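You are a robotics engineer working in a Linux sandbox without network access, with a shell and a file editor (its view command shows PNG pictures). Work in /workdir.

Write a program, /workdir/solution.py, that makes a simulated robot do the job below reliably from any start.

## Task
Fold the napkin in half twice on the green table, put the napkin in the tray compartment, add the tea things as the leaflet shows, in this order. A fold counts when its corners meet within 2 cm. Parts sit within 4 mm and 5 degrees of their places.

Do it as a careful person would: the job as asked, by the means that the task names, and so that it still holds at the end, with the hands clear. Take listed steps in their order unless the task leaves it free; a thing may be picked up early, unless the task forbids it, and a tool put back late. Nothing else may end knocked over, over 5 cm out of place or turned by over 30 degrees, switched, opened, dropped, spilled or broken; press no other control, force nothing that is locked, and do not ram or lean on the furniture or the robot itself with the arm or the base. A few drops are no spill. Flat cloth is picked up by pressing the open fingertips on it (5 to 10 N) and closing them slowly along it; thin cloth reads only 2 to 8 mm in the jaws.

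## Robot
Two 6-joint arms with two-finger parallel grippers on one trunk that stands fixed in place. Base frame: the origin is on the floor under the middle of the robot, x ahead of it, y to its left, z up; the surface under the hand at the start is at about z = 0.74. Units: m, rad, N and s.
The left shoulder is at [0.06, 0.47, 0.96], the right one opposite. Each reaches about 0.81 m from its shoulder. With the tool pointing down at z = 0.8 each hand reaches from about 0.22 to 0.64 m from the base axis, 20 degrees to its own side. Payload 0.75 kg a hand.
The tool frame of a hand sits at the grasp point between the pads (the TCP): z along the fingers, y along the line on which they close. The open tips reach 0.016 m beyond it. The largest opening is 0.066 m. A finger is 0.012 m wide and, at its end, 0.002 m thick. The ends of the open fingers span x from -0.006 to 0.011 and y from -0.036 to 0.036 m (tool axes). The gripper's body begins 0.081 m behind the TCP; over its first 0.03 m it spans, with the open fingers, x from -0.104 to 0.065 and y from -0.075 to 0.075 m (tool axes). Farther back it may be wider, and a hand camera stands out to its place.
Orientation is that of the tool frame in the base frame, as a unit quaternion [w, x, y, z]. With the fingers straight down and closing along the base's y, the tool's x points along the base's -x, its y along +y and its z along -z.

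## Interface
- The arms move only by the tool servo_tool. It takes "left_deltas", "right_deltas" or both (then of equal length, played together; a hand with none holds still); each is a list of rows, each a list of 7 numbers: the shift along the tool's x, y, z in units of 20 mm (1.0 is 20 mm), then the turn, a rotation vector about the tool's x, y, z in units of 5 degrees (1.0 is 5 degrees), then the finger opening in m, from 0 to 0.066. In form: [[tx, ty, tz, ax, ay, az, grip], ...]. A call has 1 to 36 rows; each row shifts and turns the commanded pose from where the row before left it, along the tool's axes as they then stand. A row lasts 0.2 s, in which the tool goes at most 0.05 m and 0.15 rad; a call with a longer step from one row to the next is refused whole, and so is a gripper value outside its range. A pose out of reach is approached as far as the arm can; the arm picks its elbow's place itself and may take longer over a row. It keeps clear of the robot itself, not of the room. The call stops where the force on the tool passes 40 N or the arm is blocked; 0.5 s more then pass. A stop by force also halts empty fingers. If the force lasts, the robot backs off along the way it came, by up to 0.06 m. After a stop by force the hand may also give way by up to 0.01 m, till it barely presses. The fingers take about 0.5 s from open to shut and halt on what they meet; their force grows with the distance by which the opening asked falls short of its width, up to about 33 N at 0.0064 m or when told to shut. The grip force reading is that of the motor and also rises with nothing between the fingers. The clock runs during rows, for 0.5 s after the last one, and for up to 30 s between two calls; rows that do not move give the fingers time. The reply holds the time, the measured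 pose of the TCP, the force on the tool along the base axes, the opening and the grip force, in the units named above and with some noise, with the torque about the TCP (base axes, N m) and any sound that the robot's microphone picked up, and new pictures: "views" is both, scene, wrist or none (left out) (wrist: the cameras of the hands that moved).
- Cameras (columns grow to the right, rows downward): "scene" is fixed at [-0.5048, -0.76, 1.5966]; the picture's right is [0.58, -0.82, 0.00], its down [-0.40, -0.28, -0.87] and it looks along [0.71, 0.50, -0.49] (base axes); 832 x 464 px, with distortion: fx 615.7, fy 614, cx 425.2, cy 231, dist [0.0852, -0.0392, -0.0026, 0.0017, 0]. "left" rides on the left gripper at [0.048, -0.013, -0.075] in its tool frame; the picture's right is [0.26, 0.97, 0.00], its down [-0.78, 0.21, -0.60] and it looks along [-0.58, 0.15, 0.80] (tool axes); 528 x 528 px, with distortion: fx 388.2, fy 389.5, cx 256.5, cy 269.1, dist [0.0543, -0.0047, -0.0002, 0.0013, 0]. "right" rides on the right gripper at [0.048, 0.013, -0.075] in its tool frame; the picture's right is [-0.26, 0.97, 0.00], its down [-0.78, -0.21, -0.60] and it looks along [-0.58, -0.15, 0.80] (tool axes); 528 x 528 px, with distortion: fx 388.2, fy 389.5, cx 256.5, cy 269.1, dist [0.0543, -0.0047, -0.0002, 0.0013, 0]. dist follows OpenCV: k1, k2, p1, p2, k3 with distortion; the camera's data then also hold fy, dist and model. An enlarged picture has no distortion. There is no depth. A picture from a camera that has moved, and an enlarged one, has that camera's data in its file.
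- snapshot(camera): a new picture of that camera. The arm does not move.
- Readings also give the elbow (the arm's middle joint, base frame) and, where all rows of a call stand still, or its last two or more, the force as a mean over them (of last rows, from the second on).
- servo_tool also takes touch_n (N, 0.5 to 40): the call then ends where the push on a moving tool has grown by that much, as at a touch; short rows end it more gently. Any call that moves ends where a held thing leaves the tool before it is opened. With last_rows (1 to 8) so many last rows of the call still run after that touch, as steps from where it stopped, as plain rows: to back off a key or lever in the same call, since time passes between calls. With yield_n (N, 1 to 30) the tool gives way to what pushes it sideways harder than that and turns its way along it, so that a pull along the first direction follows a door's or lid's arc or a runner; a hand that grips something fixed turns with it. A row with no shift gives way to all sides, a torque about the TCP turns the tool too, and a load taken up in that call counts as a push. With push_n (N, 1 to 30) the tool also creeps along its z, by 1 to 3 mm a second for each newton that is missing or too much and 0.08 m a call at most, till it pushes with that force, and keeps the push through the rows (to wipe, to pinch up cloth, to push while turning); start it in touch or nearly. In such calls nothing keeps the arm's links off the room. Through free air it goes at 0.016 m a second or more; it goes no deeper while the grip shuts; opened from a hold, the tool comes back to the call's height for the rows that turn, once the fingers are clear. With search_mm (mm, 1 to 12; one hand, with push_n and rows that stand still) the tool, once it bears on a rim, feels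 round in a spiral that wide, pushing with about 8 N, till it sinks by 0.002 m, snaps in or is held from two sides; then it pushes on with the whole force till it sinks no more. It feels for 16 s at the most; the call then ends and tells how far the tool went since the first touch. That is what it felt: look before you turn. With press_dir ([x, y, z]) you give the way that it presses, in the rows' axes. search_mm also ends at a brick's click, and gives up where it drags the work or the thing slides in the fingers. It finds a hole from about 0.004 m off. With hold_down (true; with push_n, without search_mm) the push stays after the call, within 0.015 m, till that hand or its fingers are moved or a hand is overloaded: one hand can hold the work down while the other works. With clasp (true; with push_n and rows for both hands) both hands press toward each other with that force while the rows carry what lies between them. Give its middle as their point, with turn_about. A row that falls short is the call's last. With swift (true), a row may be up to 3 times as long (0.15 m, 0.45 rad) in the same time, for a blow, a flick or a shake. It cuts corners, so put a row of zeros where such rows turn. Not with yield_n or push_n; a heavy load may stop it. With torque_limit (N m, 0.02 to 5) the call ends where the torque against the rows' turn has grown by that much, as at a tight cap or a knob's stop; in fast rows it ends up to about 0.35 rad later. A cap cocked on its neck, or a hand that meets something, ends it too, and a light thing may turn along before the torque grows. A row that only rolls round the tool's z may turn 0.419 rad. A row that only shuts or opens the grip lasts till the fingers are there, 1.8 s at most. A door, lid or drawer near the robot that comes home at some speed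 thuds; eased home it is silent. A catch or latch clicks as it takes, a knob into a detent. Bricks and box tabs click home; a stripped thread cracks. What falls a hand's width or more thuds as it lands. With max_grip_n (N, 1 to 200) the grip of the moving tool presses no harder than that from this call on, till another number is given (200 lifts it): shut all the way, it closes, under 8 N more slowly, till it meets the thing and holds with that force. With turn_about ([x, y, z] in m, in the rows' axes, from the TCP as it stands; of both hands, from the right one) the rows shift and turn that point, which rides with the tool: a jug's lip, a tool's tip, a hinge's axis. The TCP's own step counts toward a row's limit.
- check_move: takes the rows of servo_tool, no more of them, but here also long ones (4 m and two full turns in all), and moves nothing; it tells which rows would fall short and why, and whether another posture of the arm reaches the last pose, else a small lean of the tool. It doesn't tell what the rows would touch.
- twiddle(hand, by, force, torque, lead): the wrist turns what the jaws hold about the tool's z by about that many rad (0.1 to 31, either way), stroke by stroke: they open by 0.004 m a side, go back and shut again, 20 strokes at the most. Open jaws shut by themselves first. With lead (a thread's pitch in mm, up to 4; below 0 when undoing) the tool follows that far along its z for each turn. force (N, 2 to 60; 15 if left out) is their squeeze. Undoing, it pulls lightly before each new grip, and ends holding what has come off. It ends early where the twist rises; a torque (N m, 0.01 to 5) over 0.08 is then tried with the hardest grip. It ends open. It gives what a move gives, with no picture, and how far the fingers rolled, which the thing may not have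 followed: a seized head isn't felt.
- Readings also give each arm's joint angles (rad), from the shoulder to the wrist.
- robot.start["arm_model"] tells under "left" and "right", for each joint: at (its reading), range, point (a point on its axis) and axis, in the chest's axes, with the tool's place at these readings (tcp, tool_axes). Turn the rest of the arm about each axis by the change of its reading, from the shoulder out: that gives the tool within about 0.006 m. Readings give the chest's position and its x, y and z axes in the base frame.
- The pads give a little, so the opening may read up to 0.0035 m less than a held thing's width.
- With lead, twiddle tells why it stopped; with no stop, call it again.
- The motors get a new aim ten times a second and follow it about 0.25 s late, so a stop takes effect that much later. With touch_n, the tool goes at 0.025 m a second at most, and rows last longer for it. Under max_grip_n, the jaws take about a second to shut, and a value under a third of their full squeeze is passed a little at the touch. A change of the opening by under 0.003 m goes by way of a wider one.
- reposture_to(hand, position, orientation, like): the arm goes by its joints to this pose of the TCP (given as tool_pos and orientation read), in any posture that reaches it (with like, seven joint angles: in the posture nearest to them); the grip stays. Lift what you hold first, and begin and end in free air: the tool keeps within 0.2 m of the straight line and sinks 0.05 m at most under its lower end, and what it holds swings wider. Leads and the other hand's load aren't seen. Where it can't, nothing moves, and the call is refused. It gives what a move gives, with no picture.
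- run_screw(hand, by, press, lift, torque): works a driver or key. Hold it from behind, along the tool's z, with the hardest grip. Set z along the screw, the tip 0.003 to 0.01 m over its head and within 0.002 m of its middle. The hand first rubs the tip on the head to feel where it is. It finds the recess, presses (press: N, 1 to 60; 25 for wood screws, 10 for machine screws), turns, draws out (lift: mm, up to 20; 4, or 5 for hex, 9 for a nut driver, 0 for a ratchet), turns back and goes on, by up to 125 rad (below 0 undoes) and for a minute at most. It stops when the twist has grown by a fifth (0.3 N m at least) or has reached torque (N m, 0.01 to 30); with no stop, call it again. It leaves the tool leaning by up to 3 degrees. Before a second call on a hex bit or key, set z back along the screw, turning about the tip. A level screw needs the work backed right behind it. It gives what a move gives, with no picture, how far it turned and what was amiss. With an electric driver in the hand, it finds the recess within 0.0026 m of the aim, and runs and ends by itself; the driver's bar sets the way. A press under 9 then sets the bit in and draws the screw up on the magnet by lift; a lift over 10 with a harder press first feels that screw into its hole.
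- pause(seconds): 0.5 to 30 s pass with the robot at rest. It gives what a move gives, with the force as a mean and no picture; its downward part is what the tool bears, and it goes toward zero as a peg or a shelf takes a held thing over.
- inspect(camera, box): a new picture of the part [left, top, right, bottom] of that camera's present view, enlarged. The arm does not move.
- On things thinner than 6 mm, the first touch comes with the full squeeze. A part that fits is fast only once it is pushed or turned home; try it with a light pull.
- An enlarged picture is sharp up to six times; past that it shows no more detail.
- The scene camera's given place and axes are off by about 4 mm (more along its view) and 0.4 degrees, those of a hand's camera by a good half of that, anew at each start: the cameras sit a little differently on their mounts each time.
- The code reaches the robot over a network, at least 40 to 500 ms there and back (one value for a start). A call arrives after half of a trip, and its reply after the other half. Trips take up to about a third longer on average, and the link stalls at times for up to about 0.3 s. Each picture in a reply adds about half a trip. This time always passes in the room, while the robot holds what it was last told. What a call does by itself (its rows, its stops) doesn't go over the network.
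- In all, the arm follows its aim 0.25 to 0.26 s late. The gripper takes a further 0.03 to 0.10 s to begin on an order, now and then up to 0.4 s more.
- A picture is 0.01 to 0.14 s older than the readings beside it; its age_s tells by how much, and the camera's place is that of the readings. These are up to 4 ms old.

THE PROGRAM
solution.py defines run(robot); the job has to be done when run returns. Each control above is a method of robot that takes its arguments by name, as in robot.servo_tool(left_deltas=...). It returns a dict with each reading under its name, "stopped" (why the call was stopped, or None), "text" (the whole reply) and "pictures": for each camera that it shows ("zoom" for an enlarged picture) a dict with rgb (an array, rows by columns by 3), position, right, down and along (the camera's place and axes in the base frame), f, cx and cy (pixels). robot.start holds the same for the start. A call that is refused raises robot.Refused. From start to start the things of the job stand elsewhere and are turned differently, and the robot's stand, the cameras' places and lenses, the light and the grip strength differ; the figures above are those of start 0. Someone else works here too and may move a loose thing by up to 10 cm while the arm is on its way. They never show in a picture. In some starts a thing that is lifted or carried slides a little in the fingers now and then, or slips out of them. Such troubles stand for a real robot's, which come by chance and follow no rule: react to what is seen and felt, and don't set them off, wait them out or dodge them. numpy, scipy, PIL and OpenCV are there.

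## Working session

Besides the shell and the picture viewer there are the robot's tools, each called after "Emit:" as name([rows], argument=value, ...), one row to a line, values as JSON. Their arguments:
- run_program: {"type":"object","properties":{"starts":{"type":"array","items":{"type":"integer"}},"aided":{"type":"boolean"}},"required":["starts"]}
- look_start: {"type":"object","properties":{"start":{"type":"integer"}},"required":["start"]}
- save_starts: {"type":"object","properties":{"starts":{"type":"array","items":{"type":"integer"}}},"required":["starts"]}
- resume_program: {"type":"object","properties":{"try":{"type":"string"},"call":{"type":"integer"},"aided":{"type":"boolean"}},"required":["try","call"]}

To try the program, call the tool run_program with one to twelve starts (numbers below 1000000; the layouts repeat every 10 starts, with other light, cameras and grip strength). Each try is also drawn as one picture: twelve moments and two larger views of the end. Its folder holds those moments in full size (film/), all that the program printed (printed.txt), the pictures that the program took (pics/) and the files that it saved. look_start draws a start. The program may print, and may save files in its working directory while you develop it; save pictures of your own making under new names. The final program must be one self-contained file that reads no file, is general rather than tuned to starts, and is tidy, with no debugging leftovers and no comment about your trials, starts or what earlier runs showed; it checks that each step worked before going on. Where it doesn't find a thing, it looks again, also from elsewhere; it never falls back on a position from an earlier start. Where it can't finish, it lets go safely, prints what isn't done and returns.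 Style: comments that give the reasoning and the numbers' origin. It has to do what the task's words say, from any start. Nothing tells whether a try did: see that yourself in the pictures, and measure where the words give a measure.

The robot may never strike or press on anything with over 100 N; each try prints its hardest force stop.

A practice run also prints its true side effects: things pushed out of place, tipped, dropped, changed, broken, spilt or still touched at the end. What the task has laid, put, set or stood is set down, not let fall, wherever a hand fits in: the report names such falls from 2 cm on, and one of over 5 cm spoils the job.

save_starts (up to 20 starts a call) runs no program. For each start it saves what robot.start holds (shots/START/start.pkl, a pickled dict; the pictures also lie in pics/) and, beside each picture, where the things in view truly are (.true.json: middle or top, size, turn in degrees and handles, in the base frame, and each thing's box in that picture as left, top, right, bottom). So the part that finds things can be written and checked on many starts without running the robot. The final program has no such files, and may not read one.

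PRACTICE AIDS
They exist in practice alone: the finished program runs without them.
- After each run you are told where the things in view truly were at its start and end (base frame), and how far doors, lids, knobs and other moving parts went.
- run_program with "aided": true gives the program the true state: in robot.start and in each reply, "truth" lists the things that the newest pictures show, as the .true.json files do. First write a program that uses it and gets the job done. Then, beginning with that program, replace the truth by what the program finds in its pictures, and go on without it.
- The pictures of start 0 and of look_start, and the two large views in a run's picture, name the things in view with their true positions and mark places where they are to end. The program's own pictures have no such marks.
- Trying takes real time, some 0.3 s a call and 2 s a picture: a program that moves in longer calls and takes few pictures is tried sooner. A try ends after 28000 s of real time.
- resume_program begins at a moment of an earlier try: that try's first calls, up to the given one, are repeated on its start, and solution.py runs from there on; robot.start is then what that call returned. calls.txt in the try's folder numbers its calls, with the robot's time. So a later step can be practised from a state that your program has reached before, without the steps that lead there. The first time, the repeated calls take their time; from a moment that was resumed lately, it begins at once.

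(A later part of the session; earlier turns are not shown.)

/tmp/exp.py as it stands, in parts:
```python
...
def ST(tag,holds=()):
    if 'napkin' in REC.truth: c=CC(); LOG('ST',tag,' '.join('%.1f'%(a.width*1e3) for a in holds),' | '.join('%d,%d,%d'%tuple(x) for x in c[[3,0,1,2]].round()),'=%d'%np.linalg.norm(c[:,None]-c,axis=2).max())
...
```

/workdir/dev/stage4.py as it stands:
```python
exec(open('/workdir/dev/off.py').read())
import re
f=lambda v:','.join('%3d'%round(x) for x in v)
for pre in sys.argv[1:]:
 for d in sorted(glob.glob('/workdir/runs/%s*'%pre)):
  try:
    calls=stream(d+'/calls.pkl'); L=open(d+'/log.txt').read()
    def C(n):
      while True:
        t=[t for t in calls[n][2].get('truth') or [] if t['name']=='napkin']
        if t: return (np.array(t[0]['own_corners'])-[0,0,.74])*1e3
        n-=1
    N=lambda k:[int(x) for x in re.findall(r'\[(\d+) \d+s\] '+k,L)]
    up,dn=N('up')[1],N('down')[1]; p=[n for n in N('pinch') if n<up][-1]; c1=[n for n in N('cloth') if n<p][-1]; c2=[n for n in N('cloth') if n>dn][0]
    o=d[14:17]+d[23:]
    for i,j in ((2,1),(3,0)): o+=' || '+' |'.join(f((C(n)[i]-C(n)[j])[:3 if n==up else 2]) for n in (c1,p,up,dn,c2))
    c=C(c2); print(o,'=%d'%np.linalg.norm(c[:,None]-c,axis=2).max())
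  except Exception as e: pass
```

Emit:
run_program(starts=[50,51,52,53,54,55,56,57,58,59,68,60], aided=true)

```text
start 50: the program ran to its end; ended at 187 s after 97 calls; force stops 0; side effects: none; picture: runs/064_start50/film.png
truly, at the start (base frame, m): napkin middle [0.474, 0.04, 0.74], its own corners [[0.306, 0.191, 0.74], [0.323, -0.128, 0.74], [0.642, -0.112, 0.74], [0.625, 0.208, 0.74]], 100% lying open; green table top [0.614, 0.0, 0.74], turned -90.0 degrees; tray compartment top [0.418, -0.315, 0.746], turned -90.0 degrees; pink tea beaker middle [0.648, 0.395, 0.785], turned -105.0 degrees; steel tea strainer middle [0.472, 0.388, 0.773], turned -102.0 degrees; panda lid middle [0.336, 0.433, 0.759], turned -76.0 degrees; green tea caddy middle [0.578, 0.281, 0.771], turned -62.0 degrees; yellow sugar pot middle [0.427, 0.282, 0.766], turned -114.0 degrees; yellow sugar lid middle [0.343, 0.269, 0.755], turned -60.0 degrees; bamboo tea tray middle [0.466, -0.315, 0.752], turned -90.0 degrees
truly, at the end (base frame, m): napkin middle [0.41, -0.313, 0.749], its own corners [[0.483, -0.232, 0.747], [0.481, -0.242, 0.747], [0.473, -0.237, 0.746], [0.485, -0.238, 0.747]], 21% lying open; green table top [0.614, 0.0, 0.74], turned -90.0 degrees; tray compartment top [0.418, -0.315, 0.746], turned -90.0 degrees; pink tea beaker middle [0.648, 0.395, 0.785], turned -105.0 degrees; steel tea strainer middle [0.472, 0.388, 0.773], turned -102.0 degrees; panda lid middle [0.336, 0.433, 0.759], turned -76.0 degrees; green tea caddy middle [0.578, 0.281, 0.771], turned -62.0 degrees; yellow sugar pot middle [0.427, 0.282, 0.766], turned -114.0 degrees; yellow sugar lid middle [0.343, 0.269, 0.755], turned -60.0 degrees; bamboo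 tea tray middle [0.466, -0.315, 0.752], turned -90.0 degrees; tea tray leaflet middle [0.797, -0.343, 0.873], turned -104.0 degrees

start 51: the program ran to its end; ended at 164 s after 93 calls; force stops 0; side effects: none; picture: runs/064_start51/film.png
truly, at the start (base frame, m): napkin middle [0.474, 0.04, 0.74], its own corners [[0.306, 0.191, 0.74], [0.323, -0.128, 0.74], [0.642, -0.112, 0.74], [0.625, 0.208, 0.74]], 100% lying open; green table top [0.614, 0.0, 0.74], turned -90.0 degrees; tray compartment top [0.418, -0.315, 0.746], turned -90.0 degrees; pink tea beaker middle [0.69, 0.318, 0.785], turned -56.0 degrees; steel tea strainer middle [0.537, 0.449, 0.773], turned -92.0 degrees; panda lid middle [0.315, 0.407, 0.759], turned -72.0 degrees; green tea caddy middle [0.692, 0.175, 0.771], turned -94.0 degrees; yellow sugar pot middle [0.556, 0.322, 0.766], turned -77.0 degrees; yellow sugar lid middle [0.475, 0.317, 0.755], turned -106.0 degrees; bamboo tea tray middle [0.466, -0.315, 0.752], turned -90.0 degrees
truly, at the end (base frame, m): napkin middle [0.41, -0.321, 0.749], its own corners [[0.473, -0.237, 0.747], [0.467, -0.234, 0.747], [0.472, -0.238, 0.746], [0.473, -0.243, 0.748]], 20% lying open; green table top [0.614, 0.0, 0.74], turned -90.0 degrees; tray compartment top [0.418, -0.315, 0.746], turned -90.0 degrees; pink tea beaker middle [0.69, 0.318, 0.785], turned -56.0 degrees; steel tea strainer middle [0.537, 0.449, 0.773], turned -92.0 degrees; panda lid middle [0.315, 0.407, 0.759], turned -72.0 degrees; green tea caddy middle [0.692, 0.175, 0.771], turned -94.0 degrees; yellow sugar pot middle [0.556, 0.322, 0.766], turned -77.0 degrees; yellow sugar lid middle [0.475, 0.317, 0.755], turned -106.0 degrees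; bamboo tea tray middle [0.466, -0.315, 0.752], turned -90.0 degrees; tea tray leaflet middle [0.83, -0.372, 0.873], turned -87.0 degrees

start 52: the program ran to its end; ended at 201 s after 95 calls; force stops 0; side effects: none; picture: runs/064_start52/film.png
truly, at the start (base frame, m): napkin middle [0.474, 0.04, 0.74], its own corners [[0.306, 0.191, 0.74], [0.323, -0.128, 0.74], [0.642, -0.112, 0.74], [0.625, 0.208, 0.74]], 100% lying open; green table top [0.614, 0.0, 0.74], turned -90.0 degrees; tray compartment top [0.418, -0.315, 0.746], turned -90.0 degrees; pink tea beaker middle [0.648, 0.398, 0.785], turned -102.0 degrees; steel tea strainer middle [0.432, 0.388, 0.773], turned -56.0 degrees; panda lid middle [0.322, 0.419, 0.759], turned -69.0 degrees; green tea caddy middle [0.679, 0.177, 0.771], turned -85.0 degrees; yellow sugar pot middle [0.558, 0.32, 0.766], turned -127.0 degrees; yellow sugar lid middle [0.328, 0.297, 0.755], turned -123.0 degrees; bamboo tea tray middle [0.466, -0.315, 0.752], turned -90.0 degrees
truly, at the end (base frame, m): napkin middle [0.412, -0.316, 0.749], its own corners [[0.478, -0.227, 0.748], [0.476, -0.236, 0.747], [0.47, -0.233, 0.746], [0.478, -0.238, 0.749]], 22% lying open; green table top [0.614, 0.0, 0.74], turned -90.0 degrees; tray compartment top [0.418, -0.315, 0.746], turned -90.0 degrees; pink tea beaker middle [0.648, 0.398, 0.785], turned -102.0 degrees; steel tea strainer middle [0.432, 0.388, 0.773], turned -56.0 degrees; panda lid middle [0.322, 0.419, 0.759], turned -69.0 degrees; green tea caddy middle [0.679, 0.177, 0.771], turned -85.0 degrees; yellow sugar pot middle [0.558, 0.32, 0.766], turned -127.0 degrees; yellow sugar lid middle [0.328, 0.297, 0.755], turned -123.0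 degrees; bamboo tea tray middle [0.466, -0.315, 0.752], turned -90.0 degrees; tea tray leaflet middle [0.807, -0.39, 0.873], turned -87.0 degrees

start 53: the program ran to its end; ended at 174 s after 94 calls; force stops 0; side effects: none; picture: runs/064_start53/film.png
truly, at the start (base frame, m): napkin middle [0.474, 0.04, 0.74], its own corners [[0.306, 0.191, 0.74], [0.323, -0.128, 0.74], [0.642, -0.111, 0.74], [0.625, 0.208, 0.74]], 100% lying open; green table top [0.614, 0.0, 0.74], turned -90.0 degrees; tray compartment top [0.418, -0.315, 0.746], turned -90.0 degrees; pink tea beaker middle [0.556, 0.408, 0.785], turned -96.0 degrees; steel tea strainer middle [0.455, 0.405, 0.773], turned -81.0 degrees; panda lid middle [0.361, 0.439, 0.759], turned -78.0 degrees; green tea caddy middle [0.701, 0.286, 0.771], turned -100.0 degrees; yellow sugar pot middle [0.455, 0.327, 0.766], turned -74.0 degrees; yellow sugar lid middle [0.329, 0.306, 0.755], turned -61.0 degrees
truly, at the end (base frame, m): napkin middle [0.415, -0.316, 0.749], its own corners [[0.477, -0.229, 0.747], [0.475, -0.232, 0.747], [0.473, -0.233, 0.746], [0.477, -0.238, 0.748]], 20% lying open; green table top [0.614, 0.0, 0.74], turned -90.0 degrees; tray compartment top [0.418, -0.315, 0.746], turned -90.0 degrees; pink tea beaker middle [0.556, 0.408, 0.785], turned -96.0 degrees; steel tea strainer middle [0.455, 0.405, 0.773], turned -81.0 degrees; panda lid middle [0.361, 0.439, 0.759], turned -78.0 degrees; green tea caddy middle [0.701, 0.286, 0.771], turned -100.0 degrees; yellow sugar pot middle [0.455, 0.327, 0.766], turned -74.0 degrees; yellow sugar lid middle [0.329, 0.306, 0.755], turned -61.0 degrees; bamboo tea tray middle [0.466, -0.315, 0.752], turned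 -90.0 degrees; tea tray leaflet middle [0.793, -0.405, 0.873], turned -97.0 degrees

start 54: the program ran to its end; ended at 166 s after 93 calls; force stops 0; side effects: none; picture: runs/064_start54/film.png
truly, at the start (base frame, m): napkin middle [0.474, 0.04, 0.74], its own corners [[0.306, 0.191, 0.74], [0.323, -0.128, 0.74], [0.642, -0.111, 0.74], [0.625, 0.208, 0.74]], 100% lying open; green table top [0.614, 0.0, 0.74], turned -90.0 degrees; tray compartment top [0.418, -0.315, 0.746], turned -90.0 degrees; pink tea beaker middle [0.71, 0.293, 0.785], turned -128.0 degrees; steel tea strainer middle [0.466, 0.376, 0.773], turned -95.0 degrees; panda lid middle [0.333, 0.383, 0.759], turned -76.0 degrees; green tea caddy middle [0.618, 0.297, 0.771], turned -114.0 degrees; yellow sugar pot middle [0.497, 0.294, 0.766], turned -117.0 degrees; yellow sugar lid middle [0.408, 0.267, 0.755], turned -85.0 degrees; bamboo tea tray middle [0.466, -0.315, 0.752], turned -90.0 degrees; pink sticker tin middle [0.384, 1.035, 0.748], turned -6.0 degrees
truly, at the end (base frame, m): napkin middle [0.409, -0.317, 0.75], its own corners [[0.466, -0.233, 0.749], [0.47, -0.233, 0.747], [0.476, -0.231, 0.746], [0.475, -0.242, 0.749]], 21% lying open; green table top [0.614, 0.0, 0.74], turned -90.0 degrees; tray compartment top [0.418, -0.315, 0.746], turned -90.0 degrees; pink tea beaker middle [0.71, 0.293, 0.785], turned -128.0 degrees; steel tea strainer middle [0.466, 0.376, 0.773], turned -95.0 degrees; panda lid middle [0.333, 0.383, 0.759], turned -76.0 degrees; green tea caddy middle [0.618, 0.297, 0.771], turned -114.0 degrees; yellow sugar pot middle [0.497, 0.294, 0.766], turned -117.0 degrees; yellow sugar lid middle [0.408, 0.267, 0.755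], turned -85.0 degrees; bamboo tea tray middle [0.466, -0.315, 0.752], turned -90.0 degrees; tea tray leaflet middle [0.81, -0.388, 0.873], turned -86.0 degrees

start 55: the program ran to its end; ended at 205 s after 124 calls; force stops 0; side effects: none; picture: runs/064_start55/film.png
truly, at the start (base frame, m): napkin middle [0.474, 0.04, 0.74], its own corners [[0.306, 0.191, 0.74], [0.323, -0.128, 0.74], [0.642, -0.111, 0.74], [0.625, 0.208, 0.74]], 100% lying open; green table top [0.614, 0.0, 0.74], turned -90.0 degrees; tray compartment top [0.418, -0.315, 0.746], turned -90.0 degrees; pink tea beaker middle [0.688, 0.424, 0.785], turned -65.0 degrees; steel tea strainer middle [0.447, 0.383, 0.773], turned -95.0 degrees; panda lid middle [0.341, 0.453, 0.759], turned -100.0 degrees; green tea caddy middle [0.634, 0.325, 0.771], turned -69.0 degrees; yellow sugar pot middle [0.551, 0.292, 0.766], turned -106.0 degrees; yellow sugar lid middle [0.313, 0.313, 0.755], turned -55.0 degrees; bamboo tea tray middle [0.466, -0.315, 0.752], turned -90.0 degrees; pink sticker tin middle [0.384, 1.035, 0.748], turned -6.0 degrees
truly, at the end (base frame, m): napkin middle [0.406, -0.306, 0.751], its own corners [[0.458, -0.226, 0.746], [0.445, -0.226, 0.748], [0.458, -0.224, 0.749], [0.46, -0.232, 0.748]], 19% lying open; green table top [0.614, 0.0, 0.74], turned -90.0 degrees; tray compartment top [0.418, -0.315, 0.746], turned -90.0 degrees; pink tea beaker middle [0.688, 0.424, 0.785], turned -65.0 degrees; steel tea strainer middle [0.447, 0.383, 0.773], turned -95.0 degrees; panda lid middle [0.341, 0.453, 0.759], turned -100.0 degrees; green tea caddy middle [0.634, 0.325, 0.771], turned -69.0 degrees; yellow sugar pot middle [0.551, 0.292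, 0.766], turned -106.0 degrees; yellow sugar lid middle [0.313, 0.313, 0.755], turned -55.0 degrees; bamboo tea tray middle [0.466, -0.315, 0.752], turned -90.0 degrees; tea tray leaflet middle [0.825, -0.291, 0.873], turned -100.0 degrees

start 56: the program ran to its end; ended at 170 s after 96 calls; force stops 0; side effects: none; picture: runs/064_start56/film.png
truly, at the start (base frame, m): napkin middle [0.474, 0.04, 0.74], its own corners [[0.306, 0.191, 0.74], [0.323, -0.128, 0.74], [0.642, -0.112, 0.74], [0.625, 0.208, 0.74]], 100% lying open; green table top [0.614, 0.0, 0.74], turned -90.0 degrees; tray compartment top [0.418, -0.315, 0.746], turned -90.0 degrees; pink tea beaker middle [0.613, 0.382, 0.785], turned -85.0 degrees; steel tea strainer middle [0.499, 0.394, 0.773], turned -53.0 degrees; panda lid middle [0.314, 0.399, 0.759], turned -66.0 degrees; green tea caddy middle [0.637, 0.272, 0.771], turned -109.0 degrees; yellow sugar pot middle [0.549, 0.305, 0.766], turned -92.0 degrees; yellow sugar lid middle [0.319, 0.262, 0.755], turned -98.0 degrees; pink sticker tin middle [0.384, 1.035, 0.748], turned -6.0 degrees; bamboo tea tray middle [0.466, -0.315, 0.752], turned -90.0 degrees
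truly, at the end (base frame, m): napkin middle [0.417, -0.324, 0.749], its own corners [[0.489, -0.238, 0.747], [0.486, -0.249, 0.746], [0.473, -0.243, 0.746], [0.489, -0.248, 0.747]], 22% lying open; green table top [0.614, 0.0, 0.74], turned -90.0 degrees; tray compartment top [0.418, -0.315, 0.746], turned -90.0 degrees; pink tea beaker middle [0.613, 0.382, 0.785], turned -85.0 degrees; steel tea strainer middle [0.499, 0.394, 0.773], turned -53.0 degrees; panda lid middle [0.314, 0.399, 0.759], turned -66.0 degrees; green tea caddy middle [0.637, 0.272, 0.771], turned -109.0 degrees; yellow sugar pot middle [0.549, 0.305, 0.766], turned -92.0 degrees; yellow sugar lid middle [0.319, 0.262, 0.755], turned -98.0 degrees; bamboo tea tray middle [0.466, -0.315, 0.752], turned -90.0 degrees; tea tray leaflet middle [0.772, -0.272, 0.873], turned -86.0 degrees

start 57: the program ran to its end; ended at 169 s after 95 calls; force stops 0; side effects: none; picture: runs/064_start57/film.png
truly, at the start (base frame, m): napkin middle [0.474, 0.04, 0.74], its own corners [[0.306, 0.191, 0.74], [0.323, -0.128, 0.74], [0.642, -0.112, 0.74], [0.625, 0.208, 0.74]], 100% lying open; green table top [0.614, 0.0, 0.74], turned -90.0 degrees; tray compartment top [0.418, -0.315, 0.746], turned -90.0 degrees; pink tea beaker middle [0.653, 0.32, 0.785], turned -66.0 degrees; steel tea strainer middle [0.476, 0.462, 0.773], turned -65.0 degrees; panda lid middle [0.352, 0.458, 0.759], turned -77.0 degrees; green tea caddy middle [0.695, 0.218, 0.771], turned -115.0 degrees; yellow sugar pot middle [0.521, 0.311, 0.766], turned -124.0 degrees; yellow sugar lid middle [0.407, 0.279, 0.755], turned -113.0 degrees
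truly, at the end (base frame, m): napkin middle [0.409, -0.317, 0.75], its own corners [[0.474, -0.231, 0.747], [0.478, -0.238, 0.747], [0.473, -0.235, 0.746], [0.465, -0.238, 0.748]], 21% lying open; green table top [0.614, 0.0, 0.74], turned -90.0 degrees; tray compartment top [0.418, -0.315, 0.746], turned -90.0 degrees; pink tea beaker middle [0.653, 0.32, 0.785], turned -66.0 degrees; steel tea strainer middle [0.476, 0.462, 0.773], turned -65.0 degrees; panda lid middle [0.352, 0.458, 0.759], turned -77.0 degrees; green tea caddy middle [0.695, 0.218, 0.771], turned -115.0 degrees; yellow sugar pot middle [0.521, 0.311, 0.766], turned -124.0 degrees; yellow sugar lid middle [0.407, 0.279, 0.755], turned -113.0 degrees; bamboo tea tray middle [0.466, -0.315, 0.752], turned -90.0 degrees; tea tray leaflet middle [0.793, -0.405, 0.873], turned -97.0 degrees

start 58: the program ran to its end; ended at 171 s after 96 calls; force stops 0; side effects: none; picture: runs/064_start58/film.png
truly, at the start (base frame, m): napkin middle [0.524, 0.04, 0.74], its own corners [[0.356, 0.191, 0.74], [0.373, -0.128, 0.74], [0.692, -0.112, 0.74], [0.675, 0.208, 0.74]], 100% lying open; green table top [0.664, 0.0, 0.74], turned -90.0 degrees; tray compartment top [0.468, -0.315, 0.746], turned -90.0 degrees; pink tea beaker middle [0.713, 0.334, 0.785], turned -111.0 degrees; steel tea strainer middle [0.618, 0.33, 0.773], turned -75.0 degrees; panda lid middle [0.391, 0.447, 0.759], turned -68.0 degrees; green tea caddy middle [0.643, 0.245, 0.771], turned -85.0 degrees; yellow sugar pot middle [0.53, 0.33, 0.766], turned -115.0 degrees; yellow sugar lid middle [0.438, 0.332, 0.755], turned -86.0 degrees; bamboo tea tray middle [0.516, -0.315, 0.752], turned -90.0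 degrees; pink sticker tin middle [0.434, 1.035, 0.748], turned -6.0 degrees
truly, at the end (base frame, m): napkin middle [0.463, -0.319, 0.749], its own corners [[0.523, -0.232, 0.75], [0.522, -0.237, 0.747], [0.516, -0.231, 0.746], [0.532, -0.242, 0.748]], 21% lying open; green table top [0.664, 0.0, 0.74], turned -90.0 degrees; tray compartment top [0.468, -0.315, 0.746], turned -90.0 degrees; pink tea beaker middle [0.713, 0.334, 0.785], turned -111.0 degrees; steel tea strainer middle [0.618, 0.33, 0.773], turned -75.0 degrees; panda lid middle [0.391, 0.447, 0.759], turned -68.0 degrees; green tea caddy middle [0.643, 0.245, 0.771], turned -85.0 degrees; yellow sugar pot middle [0.53, 0.33, 0.766], turned -115.0 degrees; yellow sugar lid middle [0.438, 0.332, 0.755], turned -86.0 degrees; bamboo tea tray middle [0.516, -0.315, 0.752], turned -90.0 degrees; tea tray leaflet middle [0.824, -0.258, 0.873], turned -90.0 degrees

start 59: the program ran to its end; ended at 233 s after 125 calls; force stops 0; side effects: none; picture: runs/064_start59/film.png
truly, at the start (base frame, m): napkin middle [0.474, 0.04, 0.74], its own corners [[0.306, 0.191, 0.74], [0.323, -0.128, 0.74], [0.642, -0.112, 0.74], [0.625, 0.208, 0.74]], 100% lying open; green table top [0.614, 0.0, 0.74], turned -90.0 degrees; tray compartment top [0.418, -0.315, 0.746], turned -90.0 degrees; pink tea beaker middle [0.564, 0.424, 0.785], turned -96.0 degrees; steel tea strainer middle [0.458, 0.449, 0.773], turned -102.0 degrees; panda lid middle [0.45, 0.297, 0.759], turned -70.0 degrees; yellow sugar pot middle [0.569, 0.339, 0.766], turned -99.0 degrees; yellow sugar lid middle [0.317, 0.316, 0.755], turned -110.0 degrees; pink sticker tin middle [0.384, 1.035, 0.748], turned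 -6.0 degrees
truly, at the end (base frame, m): napkin middle [0.41, -0.31, 0.75], its own corners [[0.463, -0.228, 0.746], [0.465, -0.232, 0.746], [0.46, -0.233, 0.746], [0.462, -0.233, 0.749]], 20% lying open; green table top [0.614, 0.0, 0.74], turned -90.0 degrees; tray compartment top [0.418, -0.315, 0.746], turned -90.0 degrees; pink tea beaker middle [0.564, 0.424, 0.785], turned -96.0 degrees; steel tea strainer middle [0.458, 0.449, 0.773], turned -102.0 degrees; panda lid middle [0.45, 0.297, 0.759], turned -70.0 degrees; green tea caddy middle [0.674, 0.174, 0.771], turned -107.0 degrees; yellow sugar pot middle [0.569, 0.339, 0.766], turned -99.0 degrees; yellow sugar lid middle [0.317, 0.316, 0.755], turned -110.0 degrees; bamboo tea tray middle [0.466, -0.315, 0.752], turned -90.0 degrees; tea tray leaflet middle [0.804, -0.368, 0.873], turned -101.0 degrees
hed
    raise Trouble(f"the {self.name} hand can't reach {np.round(point, 3)}")
<run_path>.Trouble: the right hand can't reach [ 0.464 -0.251  0.762]

start 68: the program ran to its end; ended at 251 s after 135 calls; force stops 0; side effects: none; picture: runs/064_start68/film.png
truly, at the start (base frame, m): napkin middle [0.524, 0.04, 0.74], its own corners [[0.356, 0.191, 0.74], [0.373, -0.128, 0.74], [0.692, -0.112, 0.74], [0.675, 0.208, 0.74]], 100% lying open; green table top [0.664, 0.0, 0.74], turned -90.0 degrees; tray compartment top [0.468, -0.315, 0.746], turned -90.0 degrees; pink tea beaker middle [0.713, 0.334, 0.785], turned -111.0 degrees; steel tea strainer middle [0.618, 0.33, 0.773], turned -75.0 degrees; panda lid middle [0.391, 0.447, 0.759], turned -68.0 degrees; green tea caddy middle [0.643, 0.245, 0.771], turned -85.0 degrees; yellow sugar pot middle [0.53, 0.33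, 0.766], turned -115.0 degrees; yellow sugar lid middle [0.438, 0.332, 0.755], turned -86.0 degrees; bamboo tea tray middle [0.516, -0.315, 0.752], turned -90.0 degrees; pink sticker tin middle [0.434, 1.035, 0.748], turned -6.0 degrees
truly, at the end (base frame, m): napkin middle [0.289, -0.364, 0.753], its own corners [[0.352, -0.328, 0.746], [0.345, -0.335, 0.75], [0.337, -0.305, 0.749], [0.351, -0.335, 0.758]], 15% lying open; green table top [0.664, 0.0, 0.74], turned -90.0 degrees; tray compartment top [0.355, -0.349, 0.746], turned -101.0 degrees; pink tea beaker middle [0.713, 0.334, 0.785], turned -111.0 degrees; steel tea strainer middle [0.618, 0.33, 0.773], turned -75.0 degrees; panda lid middle [0.391, 0.447, 0.759], turned -68.0 degrees; green tea caddy middle [0.643, 0.245, 0.771], turned -85.0 degrees; yellow sugar pot middle [0.53, 0.33, 0.766], turned -115.0 degrees; yellow sugar lid middle [0.438, 0.332, 0.755], turned -86.0 degrees; bamboo tea tray middle [0.402, -0.358, 0.752], turned -101.0 degrees
 in command_for
    raise Trouble(f"the {self.name} arm would run into a joint's end")
<run_path>.Trouble: the right arm would run into a joint's end

start 60: the program ran to its end; ended at 183 s after 95 calls; force stops 0; side effects: none; picture: runs/064_start60/film.png
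truly, at the start (base frame, m): napkin middle [0.474, 0.04, 0.74], its own corners [[0.306, 0.191, 0.74], [0.323, -0.128, 0.74], [0.642, -0.111, 0.74], [0.625, 0.208, 0.74]], 100% lying open; green table top [0.614, 0.0, 0.74], turned -90.0 degrees; tray compartment top [0.418, -0.315, 0.746], turned -90.0 degrees; pink tea beaker middle [0.647, 0.395, 0.785], turned -105.0 degrees; steel tea strainer middle [0.472, 0.388, 0.773], turned -102.0 degrees; panda lid middle [0.336, 0.434, 0.759], turned -76.0 degrees; green tea caddy middle [0.578, 0.282, 0.771], turned -62.0 degrees; yellow sugar pot middle [0.427, 0.282, 0.766], turned -114.0 degrees; yellow sugar lid middle [0.343, 0.269, 0.755], turned -60.0 degrees; bamboo tea tray middle [0.466, -0.315, 0.752], turned -90.0 degrees
truly, at the end (base frame, m): napkin middle [0.409, -0.318, 0.749], its own corners [[0.475, -0.232, 0.747], [0.474, -0.24, 0.747], [0.469, -0.238, 0.746], [0.48, -0.243, 0.748]], 21% lying open; green table top [0.614, 0.0, 0.74], turned -90.0 degrees; tray compartment top [0.418, -0.315, 0.746], turned -90.0 degrees; pink tea beaker middle [0.647, 0.395, 0.785], turned -105.0 degrees; steel tea strainer middle [0.472, 0.388, 0.773], turned -102.0 degrees; panda lid middle [0.336, 0.434, 0.759], turned -76.0 degrees; green tea caddy middle [0.578, 0.282, 0.771], turned -62.0 degrees; yellow sugar pot middle [0.427, 0.282, 0.766], turned -114.0 degrees; yellow sugar lid middle [0.343, 0.269, 0.755], turned -60.0 degrees; bamboo tea tray middle [0.466, -0.315, 0.752], turned -90.0 degrees; tea tray leaflet middle [0.797, -0.343, 0.873], turned -104.0 degrees
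```

```bash
cd /workdir; cat > dev/sq.sh <<'E'
#!/bin/bash
# sq.sh prefix : true (=) and seen (~) corner spreads through the squaring
for d in /workdir/runs/$1_*; do echo -n "${d##*start}: "; awk '/ST look/{printf "%s",$NF} /\] corners/{printf "~%.0f ",$NF*1000} /stowed/{printf "| tray "} /STOPPED/{printf "[stop] "} /Trouble|Error/{printf "%s ",$0}' $d/log.txt | cut -c1-250; echo; done | grep .
E
chmod +x dev/sq.sh; dev/sq.sh 064; python3 dev/stage4.py 064 | cut -c1-17,50-72,105-
```

```text
50: =10~2 | tray =12~2 
51: =7~7 | tray =10~8 
52: =9~1 | tray =11~2 
53: =11~1 | tray =9~2 
54: =13~14 | tray =12~2 
55: =15~17 =7~2 | tray =17~19 =16~8 
56: =17~1 | tray =16~2 
57: =15~6 | tray =13~9 
58: =12~12 | tray =19~15 
59: =18~19 =7~11 | tray =13~16 =5~40     raise Trouble(f"the {self.name} hand can't reach {np.round(point, 3)}") <run_path>.Trouble: the right hand can't reach [ 0.464 -0.251  0.762] 
60: =9~11 | tray =12~13 
68: =12~10 [stop] | tray =25~37 =19~66 =37~65     raise Trouble(f"the {self.name} arm would run into a joint's end") <run_path>.Trouble: the right arm would run into a joint's end 
06450 ||  -9, -5  -6,  2 ||   1, -5 | -1 -5 =10
06451 ||   0,  0   5, -5 ||  -3,  0 | -3 -3 =7
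06452 ||  -7, -4  -4,  0 ||  -5, -3 | -7 -7 =9
06453 ||  -5, -3   5, -7 ||  -3, -2 | -5-10 =11
06454 ||   3,  0   5, -2 ||   4, -1 |  5 -4 =13
06455 ||   4,  2   7, -5 ||  -3,  1 | -3 -1 =15
06456 || -14, -7 -11,  3 ||  -1, -7 | -4 -8 =17
06457 ||  -5, -2  -4, -1 ||  -9, -2 |-15 -4 =15
06458 ||  -4, -5  -2,  2 ||   6, -4 |  4 -8 =12
06459 || -11, -5  -8,  1 ||   0, -6 | -4 -9 =18
06460 ||  -7, -4  -4,  1 ||   2, -4 | -1 -9 =9
06468 ||  -5, -3  -3,  0 ||   0, -3 | -1-12 =12
```

```bash
cd /workdir; ls; ls dev dev/src; wc -l dev/src/*; ls runs | tail -15; ls runs/064_start68 runs/064_start59
```

```text
__pycache__
dev
pics
runs
shots
solution.py
start0
dev:
M.npy
cal.py
cl.py
corners.py
dbg.py
e1.py
e10b.py
e11b.py
e12b.py
e13b.py
e14b.py
e15b.py
e16b.py
e17b.py
e18b.py
e19b.py
e2.py
e20b.py
e21b.py
e22b.py
e23b.py
e24b.py
e25b.py
e26b.py
e27b.py
e28b.py
e29b.py
e3.py
e30b.py
e31b.py
e32b.py
e33b.py
e4.py
e5.py
e6.py
e7.py
e8.py
e9b.py
f.sh
fit.py
fits.py
hooks.py
last.sh
lib.py
lib0.py
logs.sh
mk.sh
mont.py
off.py
shapetest.py
sq.sh
src
src_041
src_050b
src_054
stage2.py
stage3.py
stage4.py
stage5.py
stages.py
sub.py
tp.pkl
truepose.py
undef.py
var.sh

dev/src:
a_geom.py
b_arm.py
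c_calib.py
d_see.py
e_tray.py
f_napkin.py
g_tea.py
h_run.py
  148 dev/src/a_geom.py
  372 dev/src/b_arm.py
  177 dev/src/c_calib.py
  233 dev/src/d_see.py
   61 dev/src/e_tray.py
  342 dev/src/f_napkin.py
  439 dev/src/g_tea.py
   45 dev/src/h_run.py
 1817 total
061_start43
062_start43
063_start43
064_start50
064_start51
064_start52
064_start53
064_start54
064_start55
064_start56
064_start57
064_start58
064_start59
064_start60
064_start68
runs/064_start59:
calls.pkl
calls.txt
ckpt_n108.txt
ckpt_n25.txt
ckpt_n45.txt
ckpt_n68.txt
ckpt_n89.txt
ckpt_n92.txt
film
film.png
log.txt
pics
printed.txt
s045_cloth.png
s068_cloth.png
s073_k.png
s078_ka.png
s086_k.png
s089_cloth.png
s092_tray.png
s108_tray.png
s112_k.png
s117_ka.png
s125_k.png
settle.pkl
solution.py
views.pkl

runs/064_start68:
calls.pkl
calls.txt
ckpt_n25.txt
ckpt_n44.txt
ckpt_n68.txt
ckpt_n76.txt
ckpt_n92.txt
film
film.png
log.txt
pics
printed.txt
s044_cloth.png
s068_cloth.png
s073_k.png
s076_tray.png
s092_tray.png
s096_k.png
s101_ka.png
s109_k.png
s115_ka.png
s123_k.png
s129_ka.png
settle.pkl
solution.py
views.pkl
```

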